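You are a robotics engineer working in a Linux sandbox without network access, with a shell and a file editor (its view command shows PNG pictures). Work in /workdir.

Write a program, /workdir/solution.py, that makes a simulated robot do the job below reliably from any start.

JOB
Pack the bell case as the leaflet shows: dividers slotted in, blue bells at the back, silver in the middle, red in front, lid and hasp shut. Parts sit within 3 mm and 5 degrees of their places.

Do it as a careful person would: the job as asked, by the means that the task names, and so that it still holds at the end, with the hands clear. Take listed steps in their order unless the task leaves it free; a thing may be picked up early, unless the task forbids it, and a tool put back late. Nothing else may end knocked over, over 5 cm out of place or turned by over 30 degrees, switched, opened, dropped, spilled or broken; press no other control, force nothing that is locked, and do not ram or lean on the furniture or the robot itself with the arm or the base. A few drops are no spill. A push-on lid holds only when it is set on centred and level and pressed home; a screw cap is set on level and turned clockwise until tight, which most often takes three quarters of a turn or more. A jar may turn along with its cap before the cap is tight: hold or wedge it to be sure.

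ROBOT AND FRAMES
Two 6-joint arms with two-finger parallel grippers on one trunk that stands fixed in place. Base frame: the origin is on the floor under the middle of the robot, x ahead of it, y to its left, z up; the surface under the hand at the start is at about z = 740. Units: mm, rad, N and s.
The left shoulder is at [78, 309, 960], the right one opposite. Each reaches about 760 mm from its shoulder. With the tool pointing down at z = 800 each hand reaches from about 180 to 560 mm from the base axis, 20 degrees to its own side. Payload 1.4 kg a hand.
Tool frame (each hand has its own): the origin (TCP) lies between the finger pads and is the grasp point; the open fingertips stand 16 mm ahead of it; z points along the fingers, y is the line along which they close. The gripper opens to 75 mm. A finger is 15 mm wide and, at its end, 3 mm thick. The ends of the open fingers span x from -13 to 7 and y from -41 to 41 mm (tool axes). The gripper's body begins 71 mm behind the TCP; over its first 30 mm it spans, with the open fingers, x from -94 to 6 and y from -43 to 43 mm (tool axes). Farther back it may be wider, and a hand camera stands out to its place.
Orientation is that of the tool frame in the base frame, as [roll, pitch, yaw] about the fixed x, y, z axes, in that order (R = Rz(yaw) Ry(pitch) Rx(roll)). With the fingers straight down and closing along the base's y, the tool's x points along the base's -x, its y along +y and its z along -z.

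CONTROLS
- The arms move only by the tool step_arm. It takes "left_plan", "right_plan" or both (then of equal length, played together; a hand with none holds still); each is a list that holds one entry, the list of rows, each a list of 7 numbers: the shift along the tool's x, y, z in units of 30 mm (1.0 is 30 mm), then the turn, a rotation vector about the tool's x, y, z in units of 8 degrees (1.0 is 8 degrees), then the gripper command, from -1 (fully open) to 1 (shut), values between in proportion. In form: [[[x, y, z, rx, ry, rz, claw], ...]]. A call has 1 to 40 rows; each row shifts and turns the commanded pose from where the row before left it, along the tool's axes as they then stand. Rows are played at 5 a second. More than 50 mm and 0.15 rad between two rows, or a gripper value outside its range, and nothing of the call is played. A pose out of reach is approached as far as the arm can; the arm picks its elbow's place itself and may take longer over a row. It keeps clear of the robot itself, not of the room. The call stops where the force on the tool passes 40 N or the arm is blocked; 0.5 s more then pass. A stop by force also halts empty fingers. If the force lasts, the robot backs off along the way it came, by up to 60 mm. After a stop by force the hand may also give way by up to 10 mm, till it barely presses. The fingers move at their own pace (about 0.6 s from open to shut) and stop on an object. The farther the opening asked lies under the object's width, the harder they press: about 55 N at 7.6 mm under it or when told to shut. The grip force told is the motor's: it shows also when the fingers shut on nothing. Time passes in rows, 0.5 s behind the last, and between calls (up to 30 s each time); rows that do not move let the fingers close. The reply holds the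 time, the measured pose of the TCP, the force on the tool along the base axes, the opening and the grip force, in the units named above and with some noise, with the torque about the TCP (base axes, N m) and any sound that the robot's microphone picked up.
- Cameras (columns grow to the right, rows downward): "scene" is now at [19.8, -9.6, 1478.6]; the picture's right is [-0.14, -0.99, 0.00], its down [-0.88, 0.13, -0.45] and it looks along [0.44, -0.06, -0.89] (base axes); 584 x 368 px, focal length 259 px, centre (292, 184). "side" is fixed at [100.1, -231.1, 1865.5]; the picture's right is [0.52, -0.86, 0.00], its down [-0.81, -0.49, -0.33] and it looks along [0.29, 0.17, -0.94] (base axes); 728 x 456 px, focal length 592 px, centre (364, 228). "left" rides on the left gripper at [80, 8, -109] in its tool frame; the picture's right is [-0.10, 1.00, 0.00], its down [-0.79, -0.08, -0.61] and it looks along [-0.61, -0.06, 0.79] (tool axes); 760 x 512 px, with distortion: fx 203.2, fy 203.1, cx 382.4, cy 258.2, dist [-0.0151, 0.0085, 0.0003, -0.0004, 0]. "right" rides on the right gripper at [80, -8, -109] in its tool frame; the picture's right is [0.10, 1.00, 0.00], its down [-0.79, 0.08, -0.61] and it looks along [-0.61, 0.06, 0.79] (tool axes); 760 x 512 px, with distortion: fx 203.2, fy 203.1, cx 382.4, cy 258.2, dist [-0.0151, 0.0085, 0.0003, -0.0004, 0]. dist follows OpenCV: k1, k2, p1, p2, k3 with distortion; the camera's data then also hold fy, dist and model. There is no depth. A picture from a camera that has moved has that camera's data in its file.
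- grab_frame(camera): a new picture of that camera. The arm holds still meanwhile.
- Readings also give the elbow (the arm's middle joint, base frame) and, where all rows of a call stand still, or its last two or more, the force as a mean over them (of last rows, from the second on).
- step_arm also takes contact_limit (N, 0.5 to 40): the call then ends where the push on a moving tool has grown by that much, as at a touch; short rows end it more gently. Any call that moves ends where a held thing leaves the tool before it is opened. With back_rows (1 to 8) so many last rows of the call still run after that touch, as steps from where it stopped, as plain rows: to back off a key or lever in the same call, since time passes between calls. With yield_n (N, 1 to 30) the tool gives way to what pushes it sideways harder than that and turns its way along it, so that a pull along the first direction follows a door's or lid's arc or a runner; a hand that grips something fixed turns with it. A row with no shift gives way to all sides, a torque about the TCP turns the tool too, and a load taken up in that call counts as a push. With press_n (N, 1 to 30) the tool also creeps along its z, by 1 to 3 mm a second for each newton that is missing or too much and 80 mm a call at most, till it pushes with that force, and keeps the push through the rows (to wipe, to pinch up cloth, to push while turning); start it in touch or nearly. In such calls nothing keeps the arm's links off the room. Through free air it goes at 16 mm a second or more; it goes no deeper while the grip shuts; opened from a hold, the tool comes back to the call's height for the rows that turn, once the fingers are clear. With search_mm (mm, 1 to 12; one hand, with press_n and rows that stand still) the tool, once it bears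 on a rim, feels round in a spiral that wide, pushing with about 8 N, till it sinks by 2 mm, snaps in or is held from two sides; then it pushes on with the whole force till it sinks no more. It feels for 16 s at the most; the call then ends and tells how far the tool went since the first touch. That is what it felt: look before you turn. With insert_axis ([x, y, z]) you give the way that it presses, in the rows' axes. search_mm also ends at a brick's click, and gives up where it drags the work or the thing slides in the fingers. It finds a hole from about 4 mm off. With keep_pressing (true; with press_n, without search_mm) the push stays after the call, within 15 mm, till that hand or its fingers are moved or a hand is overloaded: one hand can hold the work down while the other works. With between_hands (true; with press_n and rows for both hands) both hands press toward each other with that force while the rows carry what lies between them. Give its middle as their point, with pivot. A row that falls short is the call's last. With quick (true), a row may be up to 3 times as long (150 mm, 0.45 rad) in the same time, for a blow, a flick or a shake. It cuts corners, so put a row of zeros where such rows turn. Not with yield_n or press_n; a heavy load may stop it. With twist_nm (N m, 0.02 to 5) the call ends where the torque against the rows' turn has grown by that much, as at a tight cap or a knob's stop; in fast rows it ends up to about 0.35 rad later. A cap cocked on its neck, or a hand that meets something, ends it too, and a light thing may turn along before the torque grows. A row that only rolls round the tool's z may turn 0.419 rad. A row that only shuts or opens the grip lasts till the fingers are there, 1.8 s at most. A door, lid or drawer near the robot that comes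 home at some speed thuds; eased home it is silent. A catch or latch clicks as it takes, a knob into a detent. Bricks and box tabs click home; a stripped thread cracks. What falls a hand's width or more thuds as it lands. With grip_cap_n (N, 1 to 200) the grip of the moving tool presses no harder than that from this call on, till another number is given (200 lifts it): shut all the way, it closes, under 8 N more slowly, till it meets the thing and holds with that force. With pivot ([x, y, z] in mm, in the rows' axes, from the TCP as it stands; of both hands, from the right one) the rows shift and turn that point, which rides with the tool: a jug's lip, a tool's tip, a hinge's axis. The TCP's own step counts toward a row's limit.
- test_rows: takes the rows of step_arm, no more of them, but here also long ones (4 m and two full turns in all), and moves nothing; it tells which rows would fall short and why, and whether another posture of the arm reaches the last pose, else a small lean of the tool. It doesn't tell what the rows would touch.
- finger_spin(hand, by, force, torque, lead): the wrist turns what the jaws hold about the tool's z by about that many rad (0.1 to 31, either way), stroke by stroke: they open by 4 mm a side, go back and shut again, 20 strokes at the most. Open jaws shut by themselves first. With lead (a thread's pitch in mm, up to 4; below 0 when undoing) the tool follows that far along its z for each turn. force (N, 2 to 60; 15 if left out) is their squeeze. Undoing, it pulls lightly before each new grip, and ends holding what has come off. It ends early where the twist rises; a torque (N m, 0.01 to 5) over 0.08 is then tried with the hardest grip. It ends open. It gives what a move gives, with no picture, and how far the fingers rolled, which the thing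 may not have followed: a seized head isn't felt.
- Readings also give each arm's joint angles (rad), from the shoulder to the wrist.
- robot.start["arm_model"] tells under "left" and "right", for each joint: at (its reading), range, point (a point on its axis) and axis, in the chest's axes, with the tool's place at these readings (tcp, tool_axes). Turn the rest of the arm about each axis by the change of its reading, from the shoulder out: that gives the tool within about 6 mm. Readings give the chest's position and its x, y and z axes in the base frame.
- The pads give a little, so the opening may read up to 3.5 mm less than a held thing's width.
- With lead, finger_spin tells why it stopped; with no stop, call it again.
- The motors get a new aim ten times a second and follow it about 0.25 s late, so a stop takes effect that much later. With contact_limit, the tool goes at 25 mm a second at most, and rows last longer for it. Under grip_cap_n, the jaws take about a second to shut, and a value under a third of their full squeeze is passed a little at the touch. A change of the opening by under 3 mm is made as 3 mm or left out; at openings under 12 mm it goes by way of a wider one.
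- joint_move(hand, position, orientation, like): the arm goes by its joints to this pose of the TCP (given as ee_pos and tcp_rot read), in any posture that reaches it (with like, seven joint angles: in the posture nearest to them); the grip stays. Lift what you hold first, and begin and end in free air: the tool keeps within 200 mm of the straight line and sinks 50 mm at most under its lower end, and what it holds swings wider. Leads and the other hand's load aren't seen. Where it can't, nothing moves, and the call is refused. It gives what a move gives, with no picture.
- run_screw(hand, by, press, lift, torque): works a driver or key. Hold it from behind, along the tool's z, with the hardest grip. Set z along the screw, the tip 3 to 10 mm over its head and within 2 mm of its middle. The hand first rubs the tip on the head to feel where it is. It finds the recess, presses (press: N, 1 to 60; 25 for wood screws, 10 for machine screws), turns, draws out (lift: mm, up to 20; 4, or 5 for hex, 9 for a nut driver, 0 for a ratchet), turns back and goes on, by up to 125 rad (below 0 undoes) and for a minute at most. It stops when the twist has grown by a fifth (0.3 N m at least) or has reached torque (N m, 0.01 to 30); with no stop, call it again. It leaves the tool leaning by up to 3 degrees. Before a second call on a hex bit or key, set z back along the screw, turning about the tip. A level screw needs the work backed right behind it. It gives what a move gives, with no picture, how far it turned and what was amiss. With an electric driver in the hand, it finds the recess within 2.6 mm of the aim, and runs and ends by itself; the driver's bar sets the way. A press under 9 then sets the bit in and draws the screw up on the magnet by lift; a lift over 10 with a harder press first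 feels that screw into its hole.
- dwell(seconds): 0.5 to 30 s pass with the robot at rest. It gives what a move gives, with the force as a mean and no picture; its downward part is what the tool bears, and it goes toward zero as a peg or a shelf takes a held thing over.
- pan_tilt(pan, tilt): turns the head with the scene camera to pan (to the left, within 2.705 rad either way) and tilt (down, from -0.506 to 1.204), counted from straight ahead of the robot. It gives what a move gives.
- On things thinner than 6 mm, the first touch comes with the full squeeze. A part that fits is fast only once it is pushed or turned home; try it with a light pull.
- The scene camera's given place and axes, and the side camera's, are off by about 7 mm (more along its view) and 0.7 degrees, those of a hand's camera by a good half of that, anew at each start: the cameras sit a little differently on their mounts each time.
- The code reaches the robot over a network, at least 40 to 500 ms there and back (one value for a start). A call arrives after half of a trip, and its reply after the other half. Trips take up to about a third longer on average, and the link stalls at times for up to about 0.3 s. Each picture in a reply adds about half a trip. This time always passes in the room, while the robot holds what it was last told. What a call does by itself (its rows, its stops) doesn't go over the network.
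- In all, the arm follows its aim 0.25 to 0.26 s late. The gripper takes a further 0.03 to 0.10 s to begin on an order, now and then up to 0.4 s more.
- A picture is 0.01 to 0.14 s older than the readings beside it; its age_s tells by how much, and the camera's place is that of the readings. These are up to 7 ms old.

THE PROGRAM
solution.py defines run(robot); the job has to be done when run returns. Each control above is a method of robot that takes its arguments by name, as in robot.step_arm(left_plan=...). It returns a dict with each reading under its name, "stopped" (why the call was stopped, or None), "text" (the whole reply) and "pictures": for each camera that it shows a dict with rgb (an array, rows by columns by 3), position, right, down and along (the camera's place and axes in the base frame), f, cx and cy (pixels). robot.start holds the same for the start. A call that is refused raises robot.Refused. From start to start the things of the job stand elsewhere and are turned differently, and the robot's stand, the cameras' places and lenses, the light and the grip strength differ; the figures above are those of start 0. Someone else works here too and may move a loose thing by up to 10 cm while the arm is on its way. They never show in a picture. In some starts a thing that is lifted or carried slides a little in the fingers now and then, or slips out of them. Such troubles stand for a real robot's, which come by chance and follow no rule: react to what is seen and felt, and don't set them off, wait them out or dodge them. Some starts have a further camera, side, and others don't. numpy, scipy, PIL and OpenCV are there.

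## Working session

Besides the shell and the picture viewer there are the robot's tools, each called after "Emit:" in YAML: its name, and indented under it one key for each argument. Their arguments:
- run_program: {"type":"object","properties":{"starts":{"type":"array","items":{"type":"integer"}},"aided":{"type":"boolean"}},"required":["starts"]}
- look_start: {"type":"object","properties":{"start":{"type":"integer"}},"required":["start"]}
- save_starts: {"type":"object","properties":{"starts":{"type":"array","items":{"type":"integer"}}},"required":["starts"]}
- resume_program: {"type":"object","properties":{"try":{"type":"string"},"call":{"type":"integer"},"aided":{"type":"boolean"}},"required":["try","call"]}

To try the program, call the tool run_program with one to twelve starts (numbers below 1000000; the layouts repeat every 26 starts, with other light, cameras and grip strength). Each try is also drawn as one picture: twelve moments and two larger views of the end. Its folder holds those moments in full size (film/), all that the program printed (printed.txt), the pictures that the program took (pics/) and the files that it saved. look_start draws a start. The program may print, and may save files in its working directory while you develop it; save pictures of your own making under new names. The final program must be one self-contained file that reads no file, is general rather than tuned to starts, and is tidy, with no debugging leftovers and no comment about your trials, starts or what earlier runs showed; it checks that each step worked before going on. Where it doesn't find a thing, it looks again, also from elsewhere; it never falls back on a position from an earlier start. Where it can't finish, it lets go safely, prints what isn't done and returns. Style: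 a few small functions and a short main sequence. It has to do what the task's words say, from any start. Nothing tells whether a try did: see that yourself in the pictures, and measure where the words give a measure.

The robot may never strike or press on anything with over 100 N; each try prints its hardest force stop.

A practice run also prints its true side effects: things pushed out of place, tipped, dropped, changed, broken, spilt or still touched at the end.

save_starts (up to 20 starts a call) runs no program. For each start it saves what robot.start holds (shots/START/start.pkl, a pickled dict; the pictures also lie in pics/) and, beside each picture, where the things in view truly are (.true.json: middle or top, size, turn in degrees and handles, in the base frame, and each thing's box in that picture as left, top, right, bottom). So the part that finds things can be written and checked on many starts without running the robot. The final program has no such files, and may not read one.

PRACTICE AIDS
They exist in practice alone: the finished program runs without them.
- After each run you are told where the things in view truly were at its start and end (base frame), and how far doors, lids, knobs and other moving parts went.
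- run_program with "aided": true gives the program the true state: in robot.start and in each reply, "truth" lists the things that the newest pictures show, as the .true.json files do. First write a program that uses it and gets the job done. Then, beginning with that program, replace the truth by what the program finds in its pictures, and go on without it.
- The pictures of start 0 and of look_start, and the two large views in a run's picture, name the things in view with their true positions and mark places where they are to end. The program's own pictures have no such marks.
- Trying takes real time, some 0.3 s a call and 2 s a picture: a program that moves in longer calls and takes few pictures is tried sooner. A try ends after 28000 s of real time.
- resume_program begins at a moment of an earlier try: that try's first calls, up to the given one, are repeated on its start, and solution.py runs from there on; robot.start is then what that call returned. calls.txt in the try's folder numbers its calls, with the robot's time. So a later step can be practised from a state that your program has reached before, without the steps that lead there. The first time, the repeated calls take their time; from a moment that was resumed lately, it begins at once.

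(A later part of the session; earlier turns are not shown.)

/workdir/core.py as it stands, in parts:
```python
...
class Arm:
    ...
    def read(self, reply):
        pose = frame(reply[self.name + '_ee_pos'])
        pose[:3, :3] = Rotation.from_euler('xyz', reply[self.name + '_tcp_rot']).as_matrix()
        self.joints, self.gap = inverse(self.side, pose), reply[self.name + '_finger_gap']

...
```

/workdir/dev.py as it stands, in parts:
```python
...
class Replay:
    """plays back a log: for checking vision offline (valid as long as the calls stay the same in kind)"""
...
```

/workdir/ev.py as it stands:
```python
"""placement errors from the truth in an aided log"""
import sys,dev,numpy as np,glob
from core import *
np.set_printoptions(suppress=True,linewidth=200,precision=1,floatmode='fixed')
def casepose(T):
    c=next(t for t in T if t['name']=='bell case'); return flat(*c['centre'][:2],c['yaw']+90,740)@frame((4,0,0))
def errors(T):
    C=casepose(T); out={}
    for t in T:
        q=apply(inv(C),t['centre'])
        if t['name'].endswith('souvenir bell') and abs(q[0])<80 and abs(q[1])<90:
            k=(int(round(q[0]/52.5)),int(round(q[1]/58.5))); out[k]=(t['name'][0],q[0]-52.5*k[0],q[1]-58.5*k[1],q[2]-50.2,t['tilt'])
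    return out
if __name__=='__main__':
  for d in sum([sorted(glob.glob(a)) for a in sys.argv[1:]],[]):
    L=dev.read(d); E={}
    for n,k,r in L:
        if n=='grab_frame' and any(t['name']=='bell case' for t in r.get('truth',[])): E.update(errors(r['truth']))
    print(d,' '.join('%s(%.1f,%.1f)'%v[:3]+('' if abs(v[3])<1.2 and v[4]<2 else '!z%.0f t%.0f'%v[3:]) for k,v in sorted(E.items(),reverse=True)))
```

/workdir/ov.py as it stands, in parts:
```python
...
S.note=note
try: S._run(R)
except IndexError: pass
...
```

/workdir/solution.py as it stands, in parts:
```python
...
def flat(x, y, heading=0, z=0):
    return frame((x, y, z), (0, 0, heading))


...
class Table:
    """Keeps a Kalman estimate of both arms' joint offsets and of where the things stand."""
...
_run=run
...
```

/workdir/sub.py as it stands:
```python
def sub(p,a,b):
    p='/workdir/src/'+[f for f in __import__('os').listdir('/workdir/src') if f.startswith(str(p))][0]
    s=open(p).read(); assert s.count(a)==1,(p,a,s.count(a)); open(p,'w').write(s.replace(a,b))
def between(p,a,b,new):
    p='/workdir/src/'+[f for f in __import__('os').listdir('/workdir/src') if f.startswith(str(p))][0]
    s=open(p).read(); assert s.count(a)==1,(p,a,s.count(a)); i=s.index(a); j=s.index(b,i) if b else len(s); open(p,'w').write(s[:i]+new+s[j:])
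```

Emit:
run_program:
  starts: [21,1,5,6,7,8]
  aided: true

```text
start 21: the program ran to its end; ended at 319 s after 163 calls; force stops 0; side effects: case long1 is still touched; picture: runs/019_start21/film.png
truly, at the start (base frame, mm): bell case middle [348.0, 119.0, 768.0], turned -89.0 degrees; long divider middle [410.0, 402.0, 767.0], turned -85.0 degrees; short divider middle [330.0, 395.0, 767.0], turned -85.0 degrees; long divider middle [370.0, 399.0, 767.0], turned -85.0 degrees; short divider middle [291.0, 392.0, 767.0], turned -85.0 degrees; blue souvenir bell middle [420.0, -168.0, 788.0], turned 91.0 degrees; blue souvenir bell middle [271.0, -246.0, 788.0], turned 91.0 degrees; blue souvenir bell middle [343.0, -95.0, 788.0], turned 91.0 degrees; silver souvenir bell middle [268.0, -96.0, 788.0], turned 91.0 degrees; silver souvenir bell middle [421.0, -243.0, 788.0], turned 91.0 degrees; silver souvenir bell middle [345.0, -170.0, 788.0], turned 91.0 degrees; red souvenir bell middle [346.0, -245.0, 788.0], turned 91.0 degrees; red souvenir bell middle [418.0, -93.0, 788.0], turned 91.0 degrees; red souvenir bell middle [270.0, -171.0, 788.0], turned 91.0 degrees; brass hasp middle [482.0, 121.0, 991.0], turned to 80.0 degrees (shut 0.0, open 100.0); bell case lid middle [486.0, 121.0, 877.0], turned to 100.0 degrees (shut 0.0, open 100.0)
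truly, at the end (base frame, mm): bell case middle [349.0, 118.0, 768.0], turned -89.0 degrees; long divider middle [410.0, 402.0, 767.0], turned -85.0 degrees; short divider middle [330.0, 395.0, 767.0], turned -85.0 degrees; long divider middle [225.0, 483.0, 945.0], turned -180.0 degrees; short divider middle [290.0, 392.0, 767.0], turned -85.0 degrees; blue souvenir bell middle [420.0, -168.0, 788.0], turned 91.0 degrees; blue souvenir bell middle [271.0, -246.0, 788.0], turned 91.0 degrees; blue souvenir bell middle [343.0, -95.0, 788.0], turned 91.0 degrees; silver souvenir bell middle [268.0, -96.0, 788.0], turned 91.0 degrees; silver souvenir bell middle [421.0, -243.0, 788.0], turned 91.0 degrees; silver souvenir bell middle [345.0, -170.0, 788.0], turned 91.0 degrees; red souvenir bell middle [346.0, -245.0, 788.0], turned 91.0 degrees; red souvenir bell middle [418.0, -93.0, 788.0], turned 91.0 degrees; red souvenir bell middle [270.0, -171.0, 788.0], turned 91.0 degrees; divider tray middle [350.0, 397.0, 753.0], turned -85.0 degrees; souvenir bell tray middle [345.0, -170.0, 747.0], turned -89.0 degrees
truly, parts that move: brass hasp turns from 0 (shut) to 100 (open) degrees: 80 at the start, 80 to 80 on the way, 80 at the end; bell case lid turns from 0 (shut) to 100 (open) degrees: 100 at the start, 100 to 100 on the way, 100 at the end
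101 a long divider did not go into its slots [array([379., 108., 806.]), array([ 239., -480.,  958.])]
119 a long divider did not go into its slots [array([381., 110., 807.]), array([ 239., -481.,  958.])]
143 a long divider did not go into its slots [array([379., 110., 809.]), array([ 239., -481.,  958.])]
162 a long divider did not go into its slots [array([380., 109., 809.]), array([ 238., -481.,  958.])]
not done: a long divider did not go into its slots

start 1: the program crashed; ended at 162 s after 83 calls; force stops 0; side effects: case long1 is still touched; picture: runs/019_start1/film.png
truly, at the start (base frame, mm): bell case middle [383.0, 168.0, 768.0], turned -89.0 degrees; long divider middle [413.0, 439.0, 767.0], turned -86.0 degrees; short divider middle [333.0, 433.0, 767.0], turned -86.0 degrees; long divider middle [373.0, 436.0, 767.0], turned -86.0 degrees; short divider middle [293.0, 430.0, 767.0], turned -86.0 degrees; blue souvenir bell middle [408.0, -141.0, 788.0], turned 85.0 degrees; blue souvenir bell middle [252.0, -204.0, 788.0], turned 85.0 degrees; blue souvenir bell middle [340.0, -60.0, 788.0], turned 85.0 degrees; silver souvenir bell middle [265.0, -54.0, 788.0], turned 85.0 degrees; silver souvenir bell middle [418.0, -234.0, 788.0], turned -96.0 degrees; silver souvenir bell middle [334.0, -135.0, 788.0], turned 85.0 degrees; red souvenir bell middle [327.0, -210.0, 788.0], turned 85.0 degrees; red souvenir bell middle [415.0, -67.0, 788.0], turned 85.0 degrees; red souvenir bell middle [259.0, -129.0, 788.0], turned 85.0 degrees; brass hasp middle [517.0, 170.0, 991.0], turned to 80.0 degrees (shut 0.0, open 100.0); souvenir bell tray middle [334.0, -135.0, 747.0], turned -95.0 degrees
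truly, at the end (base frame, mm): bell case middle [383.0, 167.0, 768.0], turned -89.0 degrees; long divider middle [411.0, 439.0, 767.0], turned -86.0 degrees; short divider middle [331.0, 433.0, 767.0], turned -86.0 degrees; long divider middle [236.0, 479.0, 946.0], turned 180.0 degrees; short divider middle [291.0, 429.0, 767.0], turned -86.0 degrees; blue souvenir bell middle [408.0, -141.0, 788.0], turned 85.0 degrees; blue souvenir bell middle [252.0, -204.0, 788.0], turned 85.0 degrees; blue souvenir bell middle [340.0, -60.0, 788.0], turned 85.0 degrees; silver souvenir bell middle [265.0, -54.0, 788.0], turned 85.0 degrees; silver souvenir bell middle [418.0, -234.0, 788.0], turned -96.0 degrees; silver souvenir bell middle [334.0, -135.0, 788.0], turned 85.0 degrees; red souvenir bell middle [327.0, -210.0, 788.0], turned 85.0 degrees; red souvenir bell middle [415.0, -67.0, 788.0], turned 85.0 degrees; red souvenir bell middle [259.0, -129.0, 788.0], turned 85.0 degrees; divider tray middle [351.0, 434.0, 753.0], turned -86.0 degrees; brass hasp middle [517.0, 170.0, 991.0], turned to 80.0 degrees (shut 0.0, open 100.0)
truly, parts that move: brass hasp turns from 0 (shut) to 100 (open) degrees: 80 at the start, 80 to 80 on the way, 80 at the end; bell case lid turns from 0 (shut) to 100 (open) degrees: 100 at the start, 100 to 100 on the way, 100 at the end
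80 a long divider did not go into its slots [array([410., 163., 805.]), array([ 239., -481.,  961.])]
Traceback (most recent call last):
  File "solution.py", line 1030, in attempt
    return step(table, *details)
  File "solution.py", line 910, in pack
    if put(table, table.left if table.left.load else table.right, place):
       ~~~^^^^^^^^^^^^^^^^^^^^^^^^^^^^^^^^^^^^^^^^^^^^^^^^^^^^^^^^^^^^^^
  File "solution.py", line 891, in put
    raise Trouble(f'a {part.kind} divider did not go into its slots')
<run_path>.Trouble: a long divider did not go into its slots

During handling of the above exception, another exception occurred:

Traceback (most recent call last):
  File "solution.py", line 1063, in run
    dev.hook(globals()); _run(dev.Logged(robot))
                         ~~~~^^^^^^^^^^^^^^^^^^^
  File "solution.py", line 1050, in run
    attempt(table, pack, kind, place)
    ~~~~~~~^^^^^^^^^^^^^^^^^^^^^^^^^^
  File "solution.py", line 1036, in attempt
    recover(table)
    ~~~~~~~^^^^^^^
  File "solution.py", line 1011, in recover
    arm.grip(max(arm.gap, 26))
    ~~~~~~~~^^^^^^^^^^^^^^^^^^
  File "solution.py", line 502, in grip
    self.play([np.zeros(6)] * (3 if force == 200 else 6), grip_cap_n=force)
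    ~~~~~~~~~^^^^^^^^^^^^^^^^^^^^^^^^^^^^^^^^^^^^^^^^^^^^^^^^^^^^^^^^^^^^^^
  File "solution.py", line 493, in play
    reply = self.robot.step_arm(**self.rows(steps[first:first + 40]), **options)
  File "/workdir/dev.py", line 14, in call
    r = fn(**kw); s._last = r; s.n += 1; s._put(name, kw, r); return r
Refused: -1.0026666666666664 is not a number from -1 to 1

start 5: the program ran to its end; ended at 487 s after 268 calls; force stops 0; side effects: none; picture: runs/019_start5/film.png
truly, at the start (base frame, mm): bell case middle [477.0, 141.0, 768.0], turned -79.0 degrees; long divider middle [497.0, 384.0, 767.0], turned -104.0 degrees; short divider middle [420.0, 402.0, 767.0], turned -104.0 degrees; long divider middle [459.0, 393.0, 767.0], turned -104.0 degrees; short divider middle [381.0, 412.0, 767.0], turned -104.0 degrees; blue souvenir bell middle [513.0, -119.0, 788.0], turned 94.0 degrees; blue souvenir bell middle [369.0, -205.0, 788.0], turned 94.0 degrees; blue souvenir bell middle [432.0, -50.0, 788.0], turned 94.0 degrees; silver souvenir bell middle [358.0, -55.0, 788.0], turned 94.0 degrees; silver souvenir bell middle [518.0, -194.0, 788.0], turned 94.0 degrees; silver souvenir bell middle [438.0, -124.0, 788.0], turned 94.0 degrees; red souvenir bell middle [444.0, -199.0, 788.0], turned 94.0 degrees; red souvenir bell middle [507.0, -44.0, 788.0], turned 94.0 degrees; red souvenir bell middle [363.0, -130.0, 788.0], turned 94.0 degrees; brass hasp middle [609.0, 168.0, 991.0], turned to 80.0 degrees (shut 0.0, open 100.0); bell case lid middle [613.0, 169.0, 877.0], turned to 100.0 degrees (shut 0.0, open 100.0)
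truly, at the end (base frame, mm): bell case middle [478.0, 141.0, 768.0], turned -78.0 degrees; long divider middle [456.0, 137.0, 769.0], turned 102.0 degrees; short divider middle [488.0, 114.0, 769.0], turned -168.0 degrees; long divider middle [508.0, 147.0, 769.0], turned 102.0 degrees; short divider middle [476.0, 171.0, 769.0], turned -168.0 degrees; blue souvenir bell middle [546.0, 96.0, 790.0], turned 90.0 degrees; blue souvenir bell middle [533.0, 154.0, 790.0], turned 139.0 degrees; blue souvenir bell middle [520.0, 210.0, 790.0], turned 147.0 degrees; silver souvenir bell middle [479.0, 140.0, 790.0], turned 102.0 degrees; silver souvenir bell middle [518.0, -194.0, 788.0], turned 94.0 degrees; silver souvenir bell middle [470.0, 201.0, 790.0], turned 138.0 degrees; red souvenir bell middle [444.0, -199.0, 788.0], turned 94.0 degrees; red souvenir bell middle [507.0, -44.0, 788.0], turned 94.0 degrees; red souvenir bell middle [363.0, -130.0, 788.0], turned 94.0 degrees; divider tray middle [438.0, 398.0, 753.0], turned -103.0 degrees
truly, parts that move: brass hasp turns from 0 (shut) to 100 (open) degrees: 80 at the start, 80 to 80 on the way, 80 at the end; bell case lid turns from 0 (shut) to 100 (open) degrees: 100 at the start, 100 to 100 on the way, 100 at the end
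257 stopped in row 10 (left hand): the held thing left the tool; the commanded pose is now the measured one [array([462., 143., 913.]), array([ 242., -482.,  963.])]
not done: the case was not found

start 6: the program ran to its end; ended at 892 s after 481 calls; force stops 0; side effects: none; picture: runs/019_start6/film.png
truly, at the start (base frame, mm): bell case middle [450.0, 34.0, 768.0], turned -98.0 degrees; long divider middle [526.0, 334.0, 767.0], turned -92.0 degrees; short divider middle [446.0, 336.0, 767.0], turned -92.0 degrees; long divider middle [486.0, 335.0, 767.0], turned -92.0 degrees; short divider middle [406.0, 337.0, 767.0], turned -92.0 degrees; blue souvenir bell middle [510.0, -240.0, 788.0], turned 90.0 degrees; blue souvenir bell middle [360.0, -315.0, 788.0], turned 90.0 degrees; blue souvenir bell middle [435.0, -165.0, 788.0], turned 90.0 degrees; silver souvenir bell middle [360.0, -165.0, 788.0], turned 90.0 degrees; silver souvenir bell middle [510.0, -315.0, 788.0], turned 90.0 degrees; silver souvenir bell middle [435.0, -240.0, 788.0], turned 90.0 degrees; red souvenir bell middle [435.0, -315.0, 788.0], turned 90.0 degrees; red souvenir bell middle [510.0, -165.0, 788.0], turned 90.0 degrees; red souvenir bell middle [360.0, -240.0, 788.0], turned 90.0 degrees; souvenir bell tray middle [435.0, -240.0, 747.0], turned -90.0 degrees; divider tray middle [466.0, 335.0, 753.0], turned -92.0 degrees
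truly, at the end (base frame, mm): bell case middle [450.0, 34.0, 768.0], turned -98.0 degrees; long divider middle [428.0, 36.0, 769.0], turned 82.0 degrees; short divider middle [450.0, 4.0, 769.0], turned 172.0 degrees; long divider middle [480.0, 30.0, 769.0], turned 82.0 degrees; short divider middle [458.0, 62.0, 769.0], turned 172.0 degrees; blue souvenir bell middle [509.0, -241.0, 788.0], turned 136.0 degrees; blue souvenir bell middle [360.0, -315.0, 788.0], turned 90.0 degrees; blue souvenir bell middle [471.0, -204.0, 788.0], turned 106.0 degrees; silver souvenir bell middle [360.0, -165.0, 788.0], turned 90.0 degrees; silver souvenir bell middle [510.0, -315.0, 788.0], turned 90.0 degrees; silver souvenir bell middle [435.0, -240.0, 788.0], turned 90.0 degrees; red souvenir bell middle [435.0, -315.0, 788.0], turned 90.0 degrees; red souvenir bell middle [510.0, -165.0, 788.0], turned 90.0 degrees; red souvenir bell middle [360.0, -240.0, 788.0], turned 90.0 degrees; divider tray middle [465.0, 335.0, 753.0], turned -92.0 degrees; souvenir bell tray middle [435.0, -240.0, 747.0], turned -90.0 degrees
truly, parts that move: brass hasp turns from 0 (shut) to 100 (open) degrees: 80 at the start, 80 to 80 on the way, 80 at the end; bell case lid turns from 0 (shut) to 100 (open) degrees: 100 at the start, 100 to 100 on the way, 100 at the end
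202 a blue part does not sit in its place [array([241., 481., 960.]), array([ 525., -238.,  916.])]
293 a blue part does not sit in its place [array([240., 482., 961.]), array([ 527., -238.,  918.])]
388 a blue part does not sit in its place [array([241., 482., 961.]), array([ 526., -238.,  917.])]
480 a blue part does not sit in its place [array([240., 482., 961.]), array([ 526., -239.,  916.])]
not done: a blue part does not sit in its place

start 7: the program crashed; ended at 174 s after 100 calls; force stops 0; side effects: case long0 is still touched; picture: runs/019_start7/film.png
truly, at the start (base frame, mm): bell case middle [400.0, 127.0, 768.0], turned -94.0 degrees; long divider middle [415.0, 441.0, 767.0], turned -85.0 degrees; short divider middle [336.0, 433.0, 767.0], turned -85.0 degrees; long divider middle [375.0, 437.0, 767.0], turned -85.0 degrees; short divider middle [296.0, 430.0, 767.0], turned -85.0 degrees; blue souvenir bell middle [410.0, -140.0, 788.0], turned 90.0 degrees; blue souvenir bell middle [260.0, -215.0, 788.0], turned 90.0 degrees; blue souvenir bell middle [335.0, -65.0, 788.0], turned 90.0 degrees; silver souvenir bell middle [260.0, -65.0, 788.0], turned 90.0 degrees; silver souvenir bell middle [410.0, -215.0, 788.0], turned 90.0 degrees; silver souvenir bell middle [335.0, -140.0, 788.0], turned 90.0 degrees; red souvenir bell middle [335.0, -215.0, 788.0], turned 90.0 degrees; red souvenir bell middle [410.0, -65.0, 788.0], turned 90.0 degrees; red souvenir bell middle [260.0, -140.0, 788.0], turned 90.0 degrees; souvenir bell tray middle [335.0, -140.0, 747.0], turned -90.0 degrees; brass hasp middle [534.0, 118.0, 991.0], turned to 80.0 degrees (shut 0.0, open 100.0)
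truly, at the end (base frame, mm): bell case middle [400.0, 126.0, 768.0], turned -93.0 degrees; long divider middle [381.0, 126.0, 815.0], turned 86.0 degrees; short divider middle [336.0, 433.0, 767.0], turned -85.0 degrees; long divider middle [431.0, 125.0, 769.0], turned 87.0 degrees; short divider middle [296.0, 430.0, 767.0], turned -85.0 degrees; blue souvenir bell middle [410.0, -140.0, 788.0], turned 90.0 degrees; blue souvenir bell middle [260.0, -215.0, 788.0], turned 90.0 degrees; blue souvenir bell middle [335.0, -65.0, 788.0], turned 90.0 degrees; silver souvenir bell middle [260.0, -65.0, 788.0], turned 90.0 degrees; silver souvenir bell middle [410.0, -215.0, 788.0], turned 90.0 degrees; silver souvenir bell middle [335.0, -140.0, 788.0], turned 90.0 degrees; red souvenir bell middle [335.0, -215.0, 788.0], turned 90.0 degrees; red souvenir bell middle [410.0, -65.0, 788.0], turned 90.0 degrees; red souvenir bell middle [260.0, -140.0, 788.0], turned 90.0 degrees; bell case lid middle [538.0, 118.0, 877.0], turned to 100.0 degrees (shut 0.0, open 100.0); brass hasp middle [534.0, 118.0, 991.0], turned to 80.0 degrees (shut 0.0, open 100.0)
truly, parts that move: brass hasp turns from 0 (shut) to 100 (open) degrees: 80 at the start, 80 to 80 on the way, 80 at the end; bell case lid turns from 0 (shut) to 100 (open) degrees: 100 at the start, 100 to 100 on the way, 100 at the end
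Traceback (most recent call last):
  File "solution.py", line 1063, in run
    dev.hook(globals()); _run(dev.Logged(robot))
                         ~~~~^^^^^^^^^^^^^^^^^^^
  File "solution.py", line 1050, in run
    attempt(table, pack, kind, place)
    ~~~~~~~^^^^^^^^^^^^^^^^^^^^^^^^^^
  File "solution.py", line 1030, in attempt
    return step(table, *details)
  File "solution.py", line 910, in pack
    if put(table, table.left if table.left.load else table.right, place):
       ~~~^^^^^^^^^^^^^^^^^^^^^^^^^^^^^^^^^^^^^^^^^^^^^^^^^^^^^^^^^^^^^^
  File "solution.py", line 884, in put
    stopped = arm.move(hand(height, along), 4, touching=True)
  File "solution.py", line 525, in move
    return self.follow(blend(self.pose, goal, shares), **options)
           ~~~~~~~~~~~^^^^^^^^^^^^^^^^^^^^^^^^^^^^^^^^^^^^^^^^^^^
  File "solution.py", line 514, in follow
    stopped = self.play(steps + [np.zeros(6)] * 2, **options)
  File "solution.py", line 493, in play
    reply = self.robot.step_arm(**self.rows(steps[first:first + 40]), **options)
  File "/workdir/dev.py", line 14, in call
    r = fn(**kw); s._last = r; s.n += 1; s._put(name, kw, r); return r
Refused: row 1 steps farther than a row can; nothing moved

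start 8: the program ran to its end; ended at 731 s after 350 calls; force stops 0; side effects: none; picture: runs/019_start8/film.png
truly, at the start (base frame, mm): bell case middle [461.0, 29.0, 768.0], turned -99.0 degrees; long divider middle [508.0, 318.0, 767.0], turned -97.0 degrees; short divider middle [428.0, 328.0, 767.0], turned -97.0 degrees; long divider middle [468.0, 323.0, 767.0], turned -97.0 degrees; short divider middle [389.0, 333.0, 767.0], turned -97.0 degrees; blue souvenir bell middle [519.0, -220.0, 788.0], turned 91.0 degrees; blue souvenir bell middle [371.0, -299.0, 788.0], turned 91.0 degrees; blue souvenir bell middle [442.0, -147.0, 788.0], turned 91.0 degrees; silver souvenir bell middle [358.0, -140.0, 788.0], turned 114.0 degrees; silver souvenir bell middle [521.0, -295.0, 788.0], turned 91.0 degrees; silver souvenir bell middle [444.0, -222.0, 788.0], turned 91.0 degrees; red souvenir bell middle [446.0, -297.0, 788.0], turned 91.0 degrees; red souvenir bell middle [517.0, -145.0, 788.0], turned 91.0 degrees; red souvenir bell middle [369.0, -224.0, 788.0], turned 91.0 degrees; divider tray middle [448.0, 326.0, 753.0], turned -97.0 degrees; souvenir bell tray middle [444.0, -222.0, 747.0], turned -89.0 degrees
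truly, at the end (base frame, mm): bell case middle [462.0, 29.0, 768.0], turned -99.0 degrees; long divider middle [440.0, 32.0, 769.0], turned 81.0 degrees; short divider middle [461.0, -1.0, 769.0], turned 171.0 degrees; long divider middle [492.0, 23.0, 769.0], turned 81.0 degrees; short divider middle [470.0, 57.0, 769.0], turned 171.0 degrees; blue souvenir bell middle [525.0, 75.0, 790.0], turned 45.0 degrees; blue souvenir bell middle [506.0, -38.0, 790.0], turned 82.0 degrees; blue souvenir bell middle [517.0, 17.0, 790.0], turned 82.0 degrees; silver souvenir bell middle [473.0, 86.0, 790.0], turned 91.0 degrees; silver souvenir bell middle [455.0, -29.0, 790.0], turned 105.0 degrees; silver souvenir bell middle [466.0, 27.0, 790.0], turned 105.0 degrees; red souvenir bell middle [415.0, 35.0, 790.0], turned 118.0 degrees; red souvenir bell middle [405.0, -22.0, 790.0], turned 105.0 degrees; red souvenir bell middle [422.0, 94.0, 790.0], turned 93.0 degrees; divider tray middle [448.0, 326.0, 753.0], turned -97.0 degrees; souvenir bell tray middle [444.0, -222.0, 747.0], turned -89.0 degrees
truly, parts that move: brass hasp turns from 0 (shut) to 100 (open) degrees: 80 at the start, -0 to 80 on the way, 0 at the end; bell case lid turns from 0 (shut) to 100 (open) degrees: 100 at the start, -0 to 100 on the way, -0 at the end
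```

```bash
cd /workdir
sed -n '/plan left/,/TROUBLE/p' runs/019_start21/notes.txt | head -64 | grep -v travel | cut -c1-120; python3 ev.py runs/019_start8; grep " put " runs/019_start8/notes.txt | cut -c1-60
```

```text
 19 plan left 13.02 [0.0 5.0]
 21 look left rack 0.65 [ 0.2 -0.3  0.1 -0.3 -0.7  0.0] 4.58
 21 measure long 0.73 [0.1 0.0 0.0 0.0 0.0 0.0]
 23 look left rack 0.64 [ 0.9  0.1 -0.0 -0.2 -0.4  0.2] 3.15
 23 measure long 0.73 [0.0 0.0 0.0 0.0 0.0 0.0]
 27 grip 1.60 [-0.3 -0.5 -0.3  0.1  0.1 -0.6]
 33 look left case 0.66 [ 0.6 -0.8  0.4  0.4 -0.5 -0.2] 6.45
 33 measure long 0.69 [ 1.2  0.2 -0.1  0.0 -0.4 -0.1]
 35 look left case 0.63 [ 0.4 -0.6  0.3  0.3 -0.4 -0.1] 4.23
 38 down 36 None [-0.0 -0.1 35.8 -0.2  0.1 -0.1]
 39 down 15 None [ 0.1  0.0 16.9 -0.0 -0.1  0.1]
 40 down -3 None [ 0.5  0.3  1.2 -0.0 -0.1  0.1]
 41 down -10 None [-0.1  0.8  0.2  0.1 -0.2  0.0]
 42 at [ 0.3  0.6  0.9 -0.0 -0.2 -0.0]
 45 look left case 0.59 [-0.3 -0.2 -0.1  0.3 -0.3 -0.1] 2.70
 45 measure long 0.86 [-2.9 -0.4  1.3  0.0  2.9  0.1]
 45 put long [-4.8 -0.4  1.3  0.0  2.9  0.1]
 45 plan left 13.44 [180.0   5.0]
 47 look left case 0.61 [-0.3  0.1 -0.0  0.2 -0.2 -0.2] 1.85
 47 measure long 0.89 [-0.6 -0.1  0.0  0.0  0.0  0.0]
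 49 look left case 0.62 [-0.2 -0.3  0.3  0.3 -0.2 -0.2] 2.13
 49 measure long 0.86 [-0.2 -0.0  0.0  0.0  0.0  0.0]
 53 grip 1.60 [ 0.2 -1.1  1.7 -0.1 -0.0 -0.2]
 56 look left case 0.63 [-1.2 -0.7  0.0  0.2 -0.1  0.1] 3.12
 56 measure long 0.56 [-0.0  0.1 -0.2 -0.0  0.1 -0.0]
 58 look left case 0.63 [-1.2 -0.2  0.2  0.1 -0.2  0.1] 2.51
 62 down 36 None [ 1.3  1.6 43.6  0.2 -0.2 -0.1]
 63 down 15 None [ 2.5  0.3 15.7 -0.0 -0.1  0.0]
 64 down -3 None [ 2.8  0.4  4.3  0.1 -0.1  0.1]
 65 down -10 None [ 2.3  0.6  2.6  0.1 -0.5  0.2]
 66 down -10 None [ 4.1 -0.5  2.8 -0.0 -0.5  0.0]
 67 down -20 None [ 1.2  0.9  0.2  0.3 -0.7  0.1]
 68 at [ 2.2  0.5  1.2  0.2 -0.8  0.2]
 71 look left case 0.62 [ 0.5  0.6 -0.2  0.1 -0.2 -0.2] 2.18
 71 measure long 0.90 [-2.3 -0.1  0.9  0.0  2.3 -0.1]
 71 put long [-3.8 -0.1  0.9  0.0  2.3 -0.1]
 71 plan left 13.44 [180.0   5.0]
 73 look left case 0.63 [ 0.6  0.6 -0.3  0.1 -0.2 -0.2] 1.97
 73 measure long 0.90 [-0.8 -0.0  0.0  0.0  0.0 -0.0]
 75 look left case 0.63 [-1.3 -0.7  0.3  0.2 -0.1  0.1] 3.65
 75 measure long 0.89 [ 0.3  0.0  0.0  0.0  0.0 -0.0]
 85 grip 1.60 [ 0.6  0.2 -0.5  0.4  0.6 -0.3]
 88 look left case 0.63 [-0.7 -0.6  0.1  0.1 -0.1  0.1] 1.45
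 88 measure long 0.57 [ 0.2  0.1 -0.1 -0.0  0.1 -0.0]
 90 look left case 0.64 [-0.1 -0.4  0.3  0.1 -0.1  0.1] 0.68
 94 down 36 None [-0.3  0.1 44.1  0.2  0.3  0.1]
 95 down 15 None [ 2.4  1.0 33.0  0.8  0.0  0.3]
 96 down -3 None [ 2.8  1.0 18.6  1.1  0.2  0.2]
 97 down -10 None [ 2.7  1.1 18.2  1.1  0.2  0.2]
 98 down -10 None [ 3.1  0.8 18.2  0.6  0.2  0.2]
 99 down -20 None [ 3.0  1.7 17.4  1.2 -0.1  0.2]
100 down -20 None [ 5.0  0.1 17.4  0.6  0.3  0.0]
101 TROUBLE a long divider did not go into its slots
runs/019_start8 b(-1.5,-3.2) b(-0.3,-3.2) b(-2.6,-0.8) s(-2.1,-0.5) s(0.3,-1.3) s(-1.8,0.1) r(-1.2,-0.6) r(1.1,-1.4) r(0.2,-0.8)
 47 put long [ 0.2 -0.3 -0.1  0.0 -0.2 -0.0]
 74 put long [-0.7 -0.4  0.0  0.0  0.6  0.1]
 96 put short [-0.1  0.1  0.1  0.0  0.1  0.0]
118 put short [ 0.0 -0.0  0.2  0.0 -0.1 -0.1]
147 put blue [-1.0 -2.3  0.0  0.0  0.0  0.0]
168 put blue [-0.2 -2.2  0.0  0.0  0.0  0.0]
197 put blue [-2.1  0.1  0.0  0.0  0.0  0.0]
218 put silver [-1.9  0.3  0.0  0.0  0.0  0.0]
242 put silver [ 0.7 -1.5  0.0  0.0  0.0  0.0]
263 put silver [-1.6  0.6  0.0  0.0  0.0  0.0]
284 put red [-1.3 -0.7  0.0  0.0  0.0  0.0]
305 put red [ 0.7 -1.4  0.0  0.0  0.0  0.0]
331 put red [ 0.7 -0.7  0.0  0.0  0.0  0.0]
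```

```bash
cd /workdir && sed -n '/^118 put/,/^218 put/p' runs/019_start8/notes.txt | grep -v travel | cut -c1-100; grep -h "plan right\|plan left" runs/019_start6/notes.txt | sed -n '5,9p'
```

```text
118 put short [ 0.0 -0.0  0.2  0.0 -0.1 -0.1]
118 plan right 6.92 [72.0 38.0]
121 look right tray 0.48 [ 1.2  4.6 -0.3  0.1 -0.1  0.1] 15.50
121 measure blue 0.64 [0.3 0.2 0.0 0.0 0.0 0.0]
123 measure blue 0.67 [ 0.1  0.7 -2.0  0.0  0.0  0.0]
133 grip 11.00 [ 1.9  0.7  0.9 -0.4  0.4  0.2]
138 look right case 0.67 [-3.9 -4.4  0.3  0.1 -0.1  1.6] 13.02
138 measure blue 0.71 [ 0.2  0.0 -0.1 -0.1 -0.3  0.0]
140 look right case 0.67 [-0.8  0.3 -0.7 -0.2  0.1  0.4] 3.54
140 measure blue 0.63 [ 0.1 -0.0 -0.1  0.0 -0.4  0.0]
144 at [-0.0 -0.3  0.6  0.1 -0.2  0.0]
147 look right case 0.74 [ 0.0 -0.0 -0.4 -0.2  0.2  0.2] 2.06
147 measure blue 0.57 [-1.0 -2.3  0.0  0.0  0.0  0.0]
147 put blue [-1.0 -2.3  0.0  0.0  0.0  0.0]
147 plan right 8.40 [24.0 38.0]
149 look right tray 0.58 [-0.2 -1.6  0.3  0.0 -0.1 -0.4] 4.71
149 measure blue 0.72 [-0.3 -0.3  0.0  0.0  0.0  0.0]
151 measure blue 0.76 [-0.5  0.7 -0.6  0.0  0.0  0.0]
155 grip 11.00 [-1.3  0.0  0.1  0.4 -0.2 -0.1]
158 look right case 0.72 [ 0.3  2.2 -0.2 -0.2  0.2 -0.0] 6.38
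158 measure blue 0.61 [-0.1  0.3 -0.4  0.5 -0.0  0.0]
160 look right case 0.74 [ 0.2  0.4  0.1 -0.1  0.1  0.1] 0.78
160 measure blue 0.63 [ 0.4 -0.0 -0.5  0.1 -0.7  0.0]
165 at [-0.3 -0.1  0.3 -0.2 -0.2  0.3]
168 look right case 0.76 [-0.1  1.0 -0.5 -0.1  0.1  0.0] 1.99
168 measure blue 0.63 [-0.2 -2.2  0.0  0.0  0.0  0.0]
168 put blue [-0.2 -2.2  0.0  0.0  0.0  0.0]
168 plan right 9.40 [ 0.0 30.0]
170 look right tray 0.55 [-0.3 -2.2  1.9  0.3  0.2 -0.1] 11.07
170 measure blue 0.67 [-0.7 -0.3  0.0  0.0  0.0  0.0]
172 measure blue 0.75 [-0.9  0.5  1.4  0.0  0.0  0.0]
177 grip 11.20 [ 0.4  0.8  0.5  0.2  0.0 -0.1]
182 look right case 0.77 [ 0.8 -0.0  0.3  0.0  0.4 -0.3] 4.27
182 measure blue 0.74 [-0.3  0.2 -1.1  0.2 -1.0  0.0]
184 look right case 0.74 [ 1.3 -0.6  0.4  0.2  0.2 -0.0] 3.76
184 measure blue 0.70 [ 0.1  0.0 -0.2  0.0 -0.0  0.0]
194 at [-0.2 -0.5 -0.4  0.2 -0.0  0.9]
197 look right case 0.78 [-0.4 -0.9  0.8  0.2  0.3  0.1] 3.79
197 measure blue 0.47 [-2.1  0.1  0.0  0.0  0.0  0.0]
197 put blue [-2.1  0.1  0.0  0.0  0.0  0.0]
197 plan right 8.58 [24.0 38.0]
199 look right tray 0.54 [-1.8  0.6  0.2  0.1 -0.0  0.1] 3.81
199 measure silver 0.46 [ 0.9 -0.2  0.0  0.0  0.0  0.0]
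201 measure silver 0.56 [-0.7  0.2  0.2  0.0  0.0  0.0]
206 grip 11.20 [ 0.8  0.0  0.1 -0.1  0.1 -0.1]
209 look right case 0.74 [-0.4  1.2 -1.3 -0.0  0.2  0.2] 5.92
209 measure silver 0.64 [ 0.3  0.4 -1.1  0.3 -0.4  0.0]
211 look right case 0.72 [-0.1  1.7 -1.4 -0.1  0.1  0.2] 7.39
211 measure silver 0.63 [-0.3 -0.0  0.3  0.0 -0.2  0.0]
215 at [-0.6  0.0  0.6  0.1  0.2 -0.0]
218 look right case 0.77 [-0.7 -0.2 -0.5 -0.0  0.2  0.2] 2.29
218 measure silver 0.57 [-1.9  0.3  0.0  0.0  0.0  0.0]
218 put silver [-1.9  0.3  0.0  0.0  0.0  0.0]
114 plan right 3.58 [72.0 38.0]
114 plan left 4.92 [-48.0  38.0]
137 plan right 4.74 [ 0.0 38.0]
137 plan left -21.78 [-48.0  22.0]
157 plan right 4.73 [ 0.0 38.0]
```

```bash
cd /workdir && cat > ev2.py <<'E'
"""per placed bell: hand heading/tilt, measured and true error in the hand's heading frame"""
import sys,dev,numpy as np,importlib.util,io,contextlib,glob,ev
np.set_printoptions(precision=1,suppress=True,linewidth=170,floatmode='fixed',sign=' ')
rows=[]
for d in sum([sorted(glob.glob(a)) for a in sys.argv[1:]],[]):
    sp=importlib.util.spec_from_file_location('sol',d+'/solution.py'); S=importlib.util.module_from_spec(sp); sp.loader.exec_module(S)
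    R=dev.Replay(d); R._last={'text':'','left_force':0,'right_force':0}
    om=S.Table.measure
    def measure(tb,view,arm,part,*a,**k):
        before=part.local.copy(); m=om(tb,view,arm,part,*a,**k)
        if part.is_bell and part.holder is tb.case:
            k=(int(round(part.local[0,3]/52.5)),int(round(part.local[1,3]/58.5))); 
            try: t=ev.errors(R.L[R.n][2]['truth'])[k]
            except Exception: return m
            H=S.inv(tb.case.pose)@arm.pose; h=np.degrees(np.arctan2(H[1,2],H[0,2])); Q=S.flat(0,0,-h)[:2,:2]
            me=part.local[:2,3]-(52.5*k[0],58.5*k[1])
            rows.append((d[-10:],R.n,arm.name,part.kind,np.round([h,np.degrees(np.arccos(-H[2,2]))]),'m%.2f'%m,Q@me,Q@t[1:3]))
        return m
    S.Table.measure=measure
    try:
        with contextlib.redirect_stdout(io.StringIO()): S._run(R)
    except Exception as e: pass
for r in rows: print(*r)
M,T=np.array([r[-2] for r in rows]),np.array([r[-1] for r in rows]); print('true',T.mean(0),T.std(0),'meas-true',(M-T).mean(0),(M-T).std(0))
E
python3 ev2.py runs/019_start5 runs/019_start8
```

```text
019_start5 146 left blue [-1.0 30.0] m0.57 [-1.1 -0.0] [-1.1  0.2]
019_start5 174 left blue [-24.0  38.0] m0.66 [-0.5  0.7] [-0.5  1.2]
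019_start5 200 left blue [-59.0  39.0] m0.51 [ 0.0  1.0] [ 0.0  0.7]
019_start5 222 left silver [-23.0  30.0] m0.51 [-0.8  1.8] [-0.1  2.0]
019_start5 247 right silver [ 36.0  38.0] m0.63 [-3.1 -0.9] [-2.7 -1.2]
019_start5 250 left silver [-47.0  30.0] m0.50 [ 0.5 -3.2] [ 0.9 -2.9]
019_start5 252 left silver [-48.0  30.0] m0.45 [-0.6 -3.2] [ 0.9 -2.8]
019_start8 147 right blue [ 37.0  38.0] m0.57 [-2.2 -1.2] [-1.3 -0.4]
019_start8 168 right blue [ 23.0  39.0] m0.63 [-1.1 -2.0] [-1.1 -0.9]
019_start8 197 right blue [  2.0  30.0] m0.47 [-2.1  0.2] [-2.6 -0.7]
019_start8 218 right silver [ 12.0  38.0] m0.57 [-1.8  0.7] [-2.0  1.0]
019_start8 242 right silver [ 36.0  29.0] m0.55 [-0.3 -1.6] [-0.6 -1.2]
019_start8 263 right silver [ 24.0  30.0] m0.53 [-1.2  1.2] [-1.6  0.9]
019_start8 284 right red [ 25.0  30.0] m0.48 [-1.5 -0.1] [-1.3 -0.0]
019_start8 305 right red [ 36.0  29.0] m0.56 [-0.2 -1.6] [-0.8 -1.4]
019_start8 331 right red [ 25.0  30.0] m0.55 [ 0.3 -0.9] [-0.2 -0.8]
true [-0.9 -0.4] [ 1.0  1.3] meas-true [-0.1 -0.2] [ 0.5  0.4]
```

```bash
cd /workdir && for s in 1 7; do echo == $s; grep " put \| down \| at \|TROUBLE" runs/019_start$s/notes.txt | cut -c1-70 | tail -n 19; done; tail -n 12 runs/019_start5/notes.txt | cut -c1-120;  grep " put long\| put short" runs/019_start[56]/notes.txt | cut -c1-90
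```

```text
== 1
 40 down 36 None [ 0.7  1.5 45.8  0.0 -0.3  0.0]
 41 down 15 None [-0.4 -0.6 17.0 -0.2  0.1  0.0]
 42 down -3 None [-0.1 -0.6  1.9 -0.2  0.1  0.0]
 43 down -10 None [-2.0  0.1  1.4 -0.2  0.1  0.1]
 44 down -10 None [ 0.5 -1.0  1.4 -0.2  0.1  0.0]
 45 down -20 None [-2.5  0.2  0.0  0.2 -0.1  0.0]
 46 at [-1.8 -0.0  1.8  0.0 -0.1  0.0]
 49 put long [-4.9 -0.5  1.2  0.0  2.8  0.2]
 73 down 36 None [-0.7  0.5 41.8  0.3  0.5  0.2]
 74 down 15 None [ 0.5  1.3 30.8  0.9  0.8  0.2]
 75 down -3 None [-0.3  1.1 19.7  0.8  1.3 -0.1]
 76 down -10 None [-0.6  1.2 17.6  1.0  1.1 -0.2]
 77 down -10 None [ 0.2  0.9 17.6  1.0  1.1 -0.1]
 78 down -20 None [-0.7  1.6 17.1  1.2  1.1 -0.3]
 79 down -20 None [ 1.6  0.5 17.0  1.1  1.1 -0.2]
 80 TROUBLE a long divider did not go into its slots
== 7
 38 down 36 None [ 0.9  0.6 46.3  0.2 -0.1 -0.0]
 39 down 15 None [-1.5 -0.5 18.2  0.0  0.0  0.2]
 40 down -3 None [-0.5 -0.9  0.9 -0.2 -0.0  0.1]
 41 at [-1.9 -0.8  1.3 -0.2  0.1  0.2]
 44 put long [-5.1 -0.4  1.0  0.0  3.1  0.2]
 64 down 36 None [ 0.4 -1.0 37.5  0.2 -0.1 -0.1]
 65 down 15 None [ 0.4 -0.8 16.9  0.2 -0.2  0.1]
 66 down -3 None [ 0.5 -0.7  3.6  0.3 -0.2  0.2]
 67 down -10 None [-0.8 -0.1  3.0  0.3 -0.2  0.3]
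 68 down -10 None [ 1.9 -1.4  3.3  0.4 -0.1  0.3]
 69 down -20 None [-1.1 -0.2  0.7  0.6 -0.3  0.3]
 70 at [ 0.1 -0.5  2.6  0.6 -0.4  0.3]
 73 put long [-0.0 -0.4 -0.1  0.0  0.0  0.0]
 96 down 36 None [ 0.6  1.4 46.0  0.3 -0.3 -0.1]
 97 down 15 None [ 0.9  1.4 43.0  0.7 -0.3 -0.2]
 98 down -3 None [ 0.3  2.0 41.4  0.8 -0.2 -0.0]
 99 down -10 None [-1.0  2.5 40.7  1.2 -0.2  0.1]
250 look left case 0.75 [ 16.5 -12.1  -8.7   0.6   0.0   0.5] 24.38
250 measure silver 0.50 [-0.0  0.0  0.0  0.0  0.0  0.0]
252 measure silver 0.45 [-0.8  0.8  0.5  0.0  0.0  0.0]
256 grip 11.00 [-0.2 -0.2 -0.1  0.2 -0.2  0.3]
257 TROUBLE stopped in row 10 (left hand): the held thing left the tool; the commanded pose is now the measured one
258 travel left 1 23.68 15
262 spot case [659.5 164.2  10.2] 0.49796626 0.17
262 spot rack [451.1 394.5 -14.3] 0.8002265 0.74
262 spot tray [ 441.3 -130.9    3.2] 0.5878037 0.46
264 spot case [645.7 181.5  16.7] 0.49104753 0.15
266 spot case [661.1 164.3   9.7] 0.5006337 0.19
268 spot case [658.8 166.6   9.5] 0.478099 0.17
runs/019_start5/notes.txt: 45 put long [-0.2 -0.1 -0.1  0.0 -0.2  0.0]
runs/019_start5/notes.txt: 74 put long [-0.2 -0.2 -0.2  0.0 -0.1  0.2]
runs/019_start5/notes.txt: 98 put short [-0.0  0.4 -0.2  0.0  0.1  0.0]
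runs/019_start5/notes.txt:120 put short [ 0.0 -0.0  0.0  0.0 -0.1 -0.1]
runs/019_start6/notes.txt: 42 put long [ 0.1 -0.3 -0.3  0.0 -0.2  0.0]
runs/019_start6/notes.txt: 70 put long [-1.1  0.0  0.1  0.0  0.7  0.0]
runs/019_start6/notes.txt: 92 put short [ 0.0 -0.2  0.2  0.0 -0.0 -0.0]
runs/019_start6/notes.txt:114 put short [ 0.1 -0.1  0.0  0.0 -0.2 -0.2]
```

View /workdir/runs/019_start5/film.png

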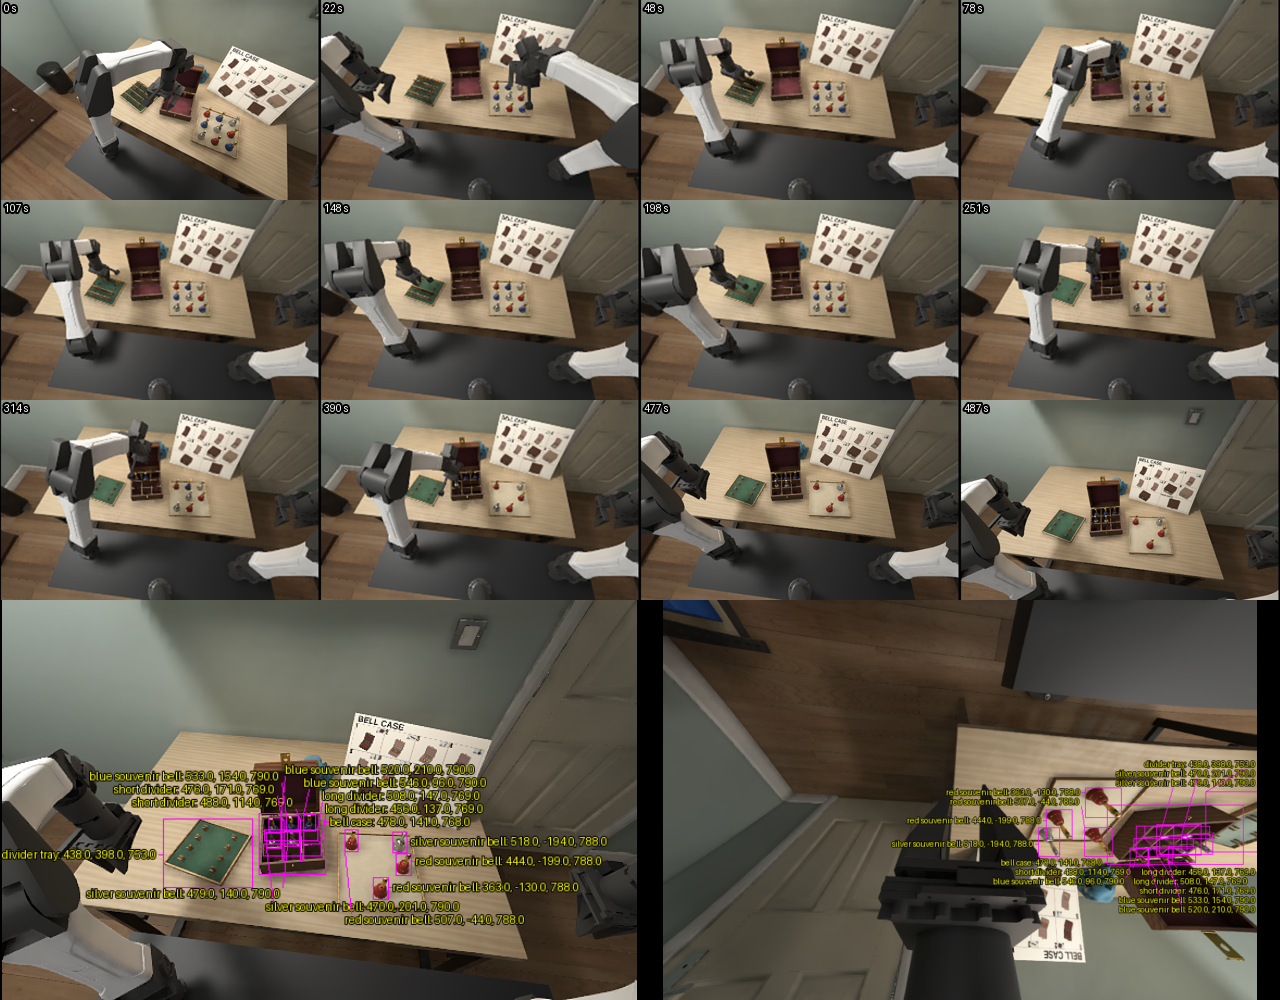

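```bash
cd /workdir && sed -n '/^ 73 put/,$p' runs/019_start7/notes.txt | grep -v travel | cut -c1-100; python3 - <<'E'
import dev,ev,numpy as np
from core import *
L=dev.read('runs/019_start7')
for i in range(88,100):
    n,k,r=L[i]
    if n=='step_arm': print(i,len(k['left_plan'][0]),r['left_ee_pos'],r['left_force'],r['left_wrist_torque'])
    else: print(i,[(t['centre'],t['yaw'],t['tilt']) for t in r['truth'] if t['name'] in ('long divider','bell case')])
E
sed -i 's/^try: S._run(R)/R._last={"text":"","left_force":0,"right_force":0}\ntry: S._run(R)/' ov.py; python3 ov.py runs/019_start7 90,92 200,0,560,300 2
```

```text
 73 put long [-0.0 -0.4 -0.1  0.0  0.0  0.0]
 73 plan left 13.11 [0.0 5.0]
 78 look left rack 0.61 [ 1.5 -0.4  0.5 -0.4 -0.4  0.1] 7.60
 78 measure long 0.69 [0.1 0.1 0.0 0.0 0.0 0.0]
 80 look left rack 0.54 [ 0.8  0.4  0.1 -0.3 -0.4  0.1] 4.82
 80 measure long 0.65 [-0.0  0.0  0.0  0.0  0.0  0.0]
 84 grip 1.70 [-0.6 -0.3 -0.3  0.1  0.1 -0.1]
 88 look left case 0.61 [-0.4 -0.7  0.1  0.1 -0.3  0.1] 2.65
 88 measure long 0.68 [ 0.6  0.2 -0.3  0.0 -1.5 -0.0]
 90 look left case 0.60 [ 0.1 -0.2  0.1  0.0 -0.2  0.0] 0.90
 96 down 36 None [ 0.6  1.4 46.0  0.3 -0.3 -0.1]
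 97 down 15 None [ 0.9  1.4 43.0  0.7 -0.3 -0.2]
 98 down -3 None [ 0.3  2.0 41.4  0.8 -0.2 -0.0]
 99 down -10 None [-1.0  2.5 40.7  1.2 -0.2  0.1]
88 [([400.0, 127.0, 768.0], -93.0, 0), ([381.0, 127.0, 830.0], 87.0, 1), ([431.0, 125.0, 769.0], 87.0, 0)]
89 3 [375.3, 120.3, 842.5] [1.3, 0.2, 0.3] [0.03, 0.02, -0.01]
90 [([400.0, 127.0, 768.0], -93.0, 0), ([379.0, 127.0, 824.0], 86.0, 1), ([431.0, 125.0, 769.0], 87.0, 0)]
91 4 [374.4, 119.9, 839.6] [0.3, 0.7, 1.4] [-0.01, 0.04, 0.01]
92 3 [374.5, 119.7, 838.1] [0.4, 0.2, 1.1] [0.0, 0.02, 0.01]
93 3 [374.2, 120.2, 836.5] [-0.7, -0.5, 0.4] [0.0, 0.03, 0.02]
94 3 [374.0, 120.4, 836.1] [-1.3, 1.6, -0.4] [-0.05, -0.01, 0.02]
95 3 [375.5, 119.8, 837.2] [-1.8, 1.7, 0.0] [-0.05, -0.01, 0.0]
96 6 [376.3, 119.6, 833.9] [0.2, 0.3, 5.3] [-0.31, 0.1, -0.05]
97 10 [376.0, 119.3, 830.9] [-0.2, 0.4, 16.9] [-0.19, 0.28, -0.11]
98 14 [376.5, 119.7, 829.3] [-4.8, 2.6, 24.3] [-0.2, 0.4, -0.14]
99 15 [376.9, 121.0, 828.6] [-6.1, 0.6, 29.4] [-0.12, 0.43, -0.05]
```

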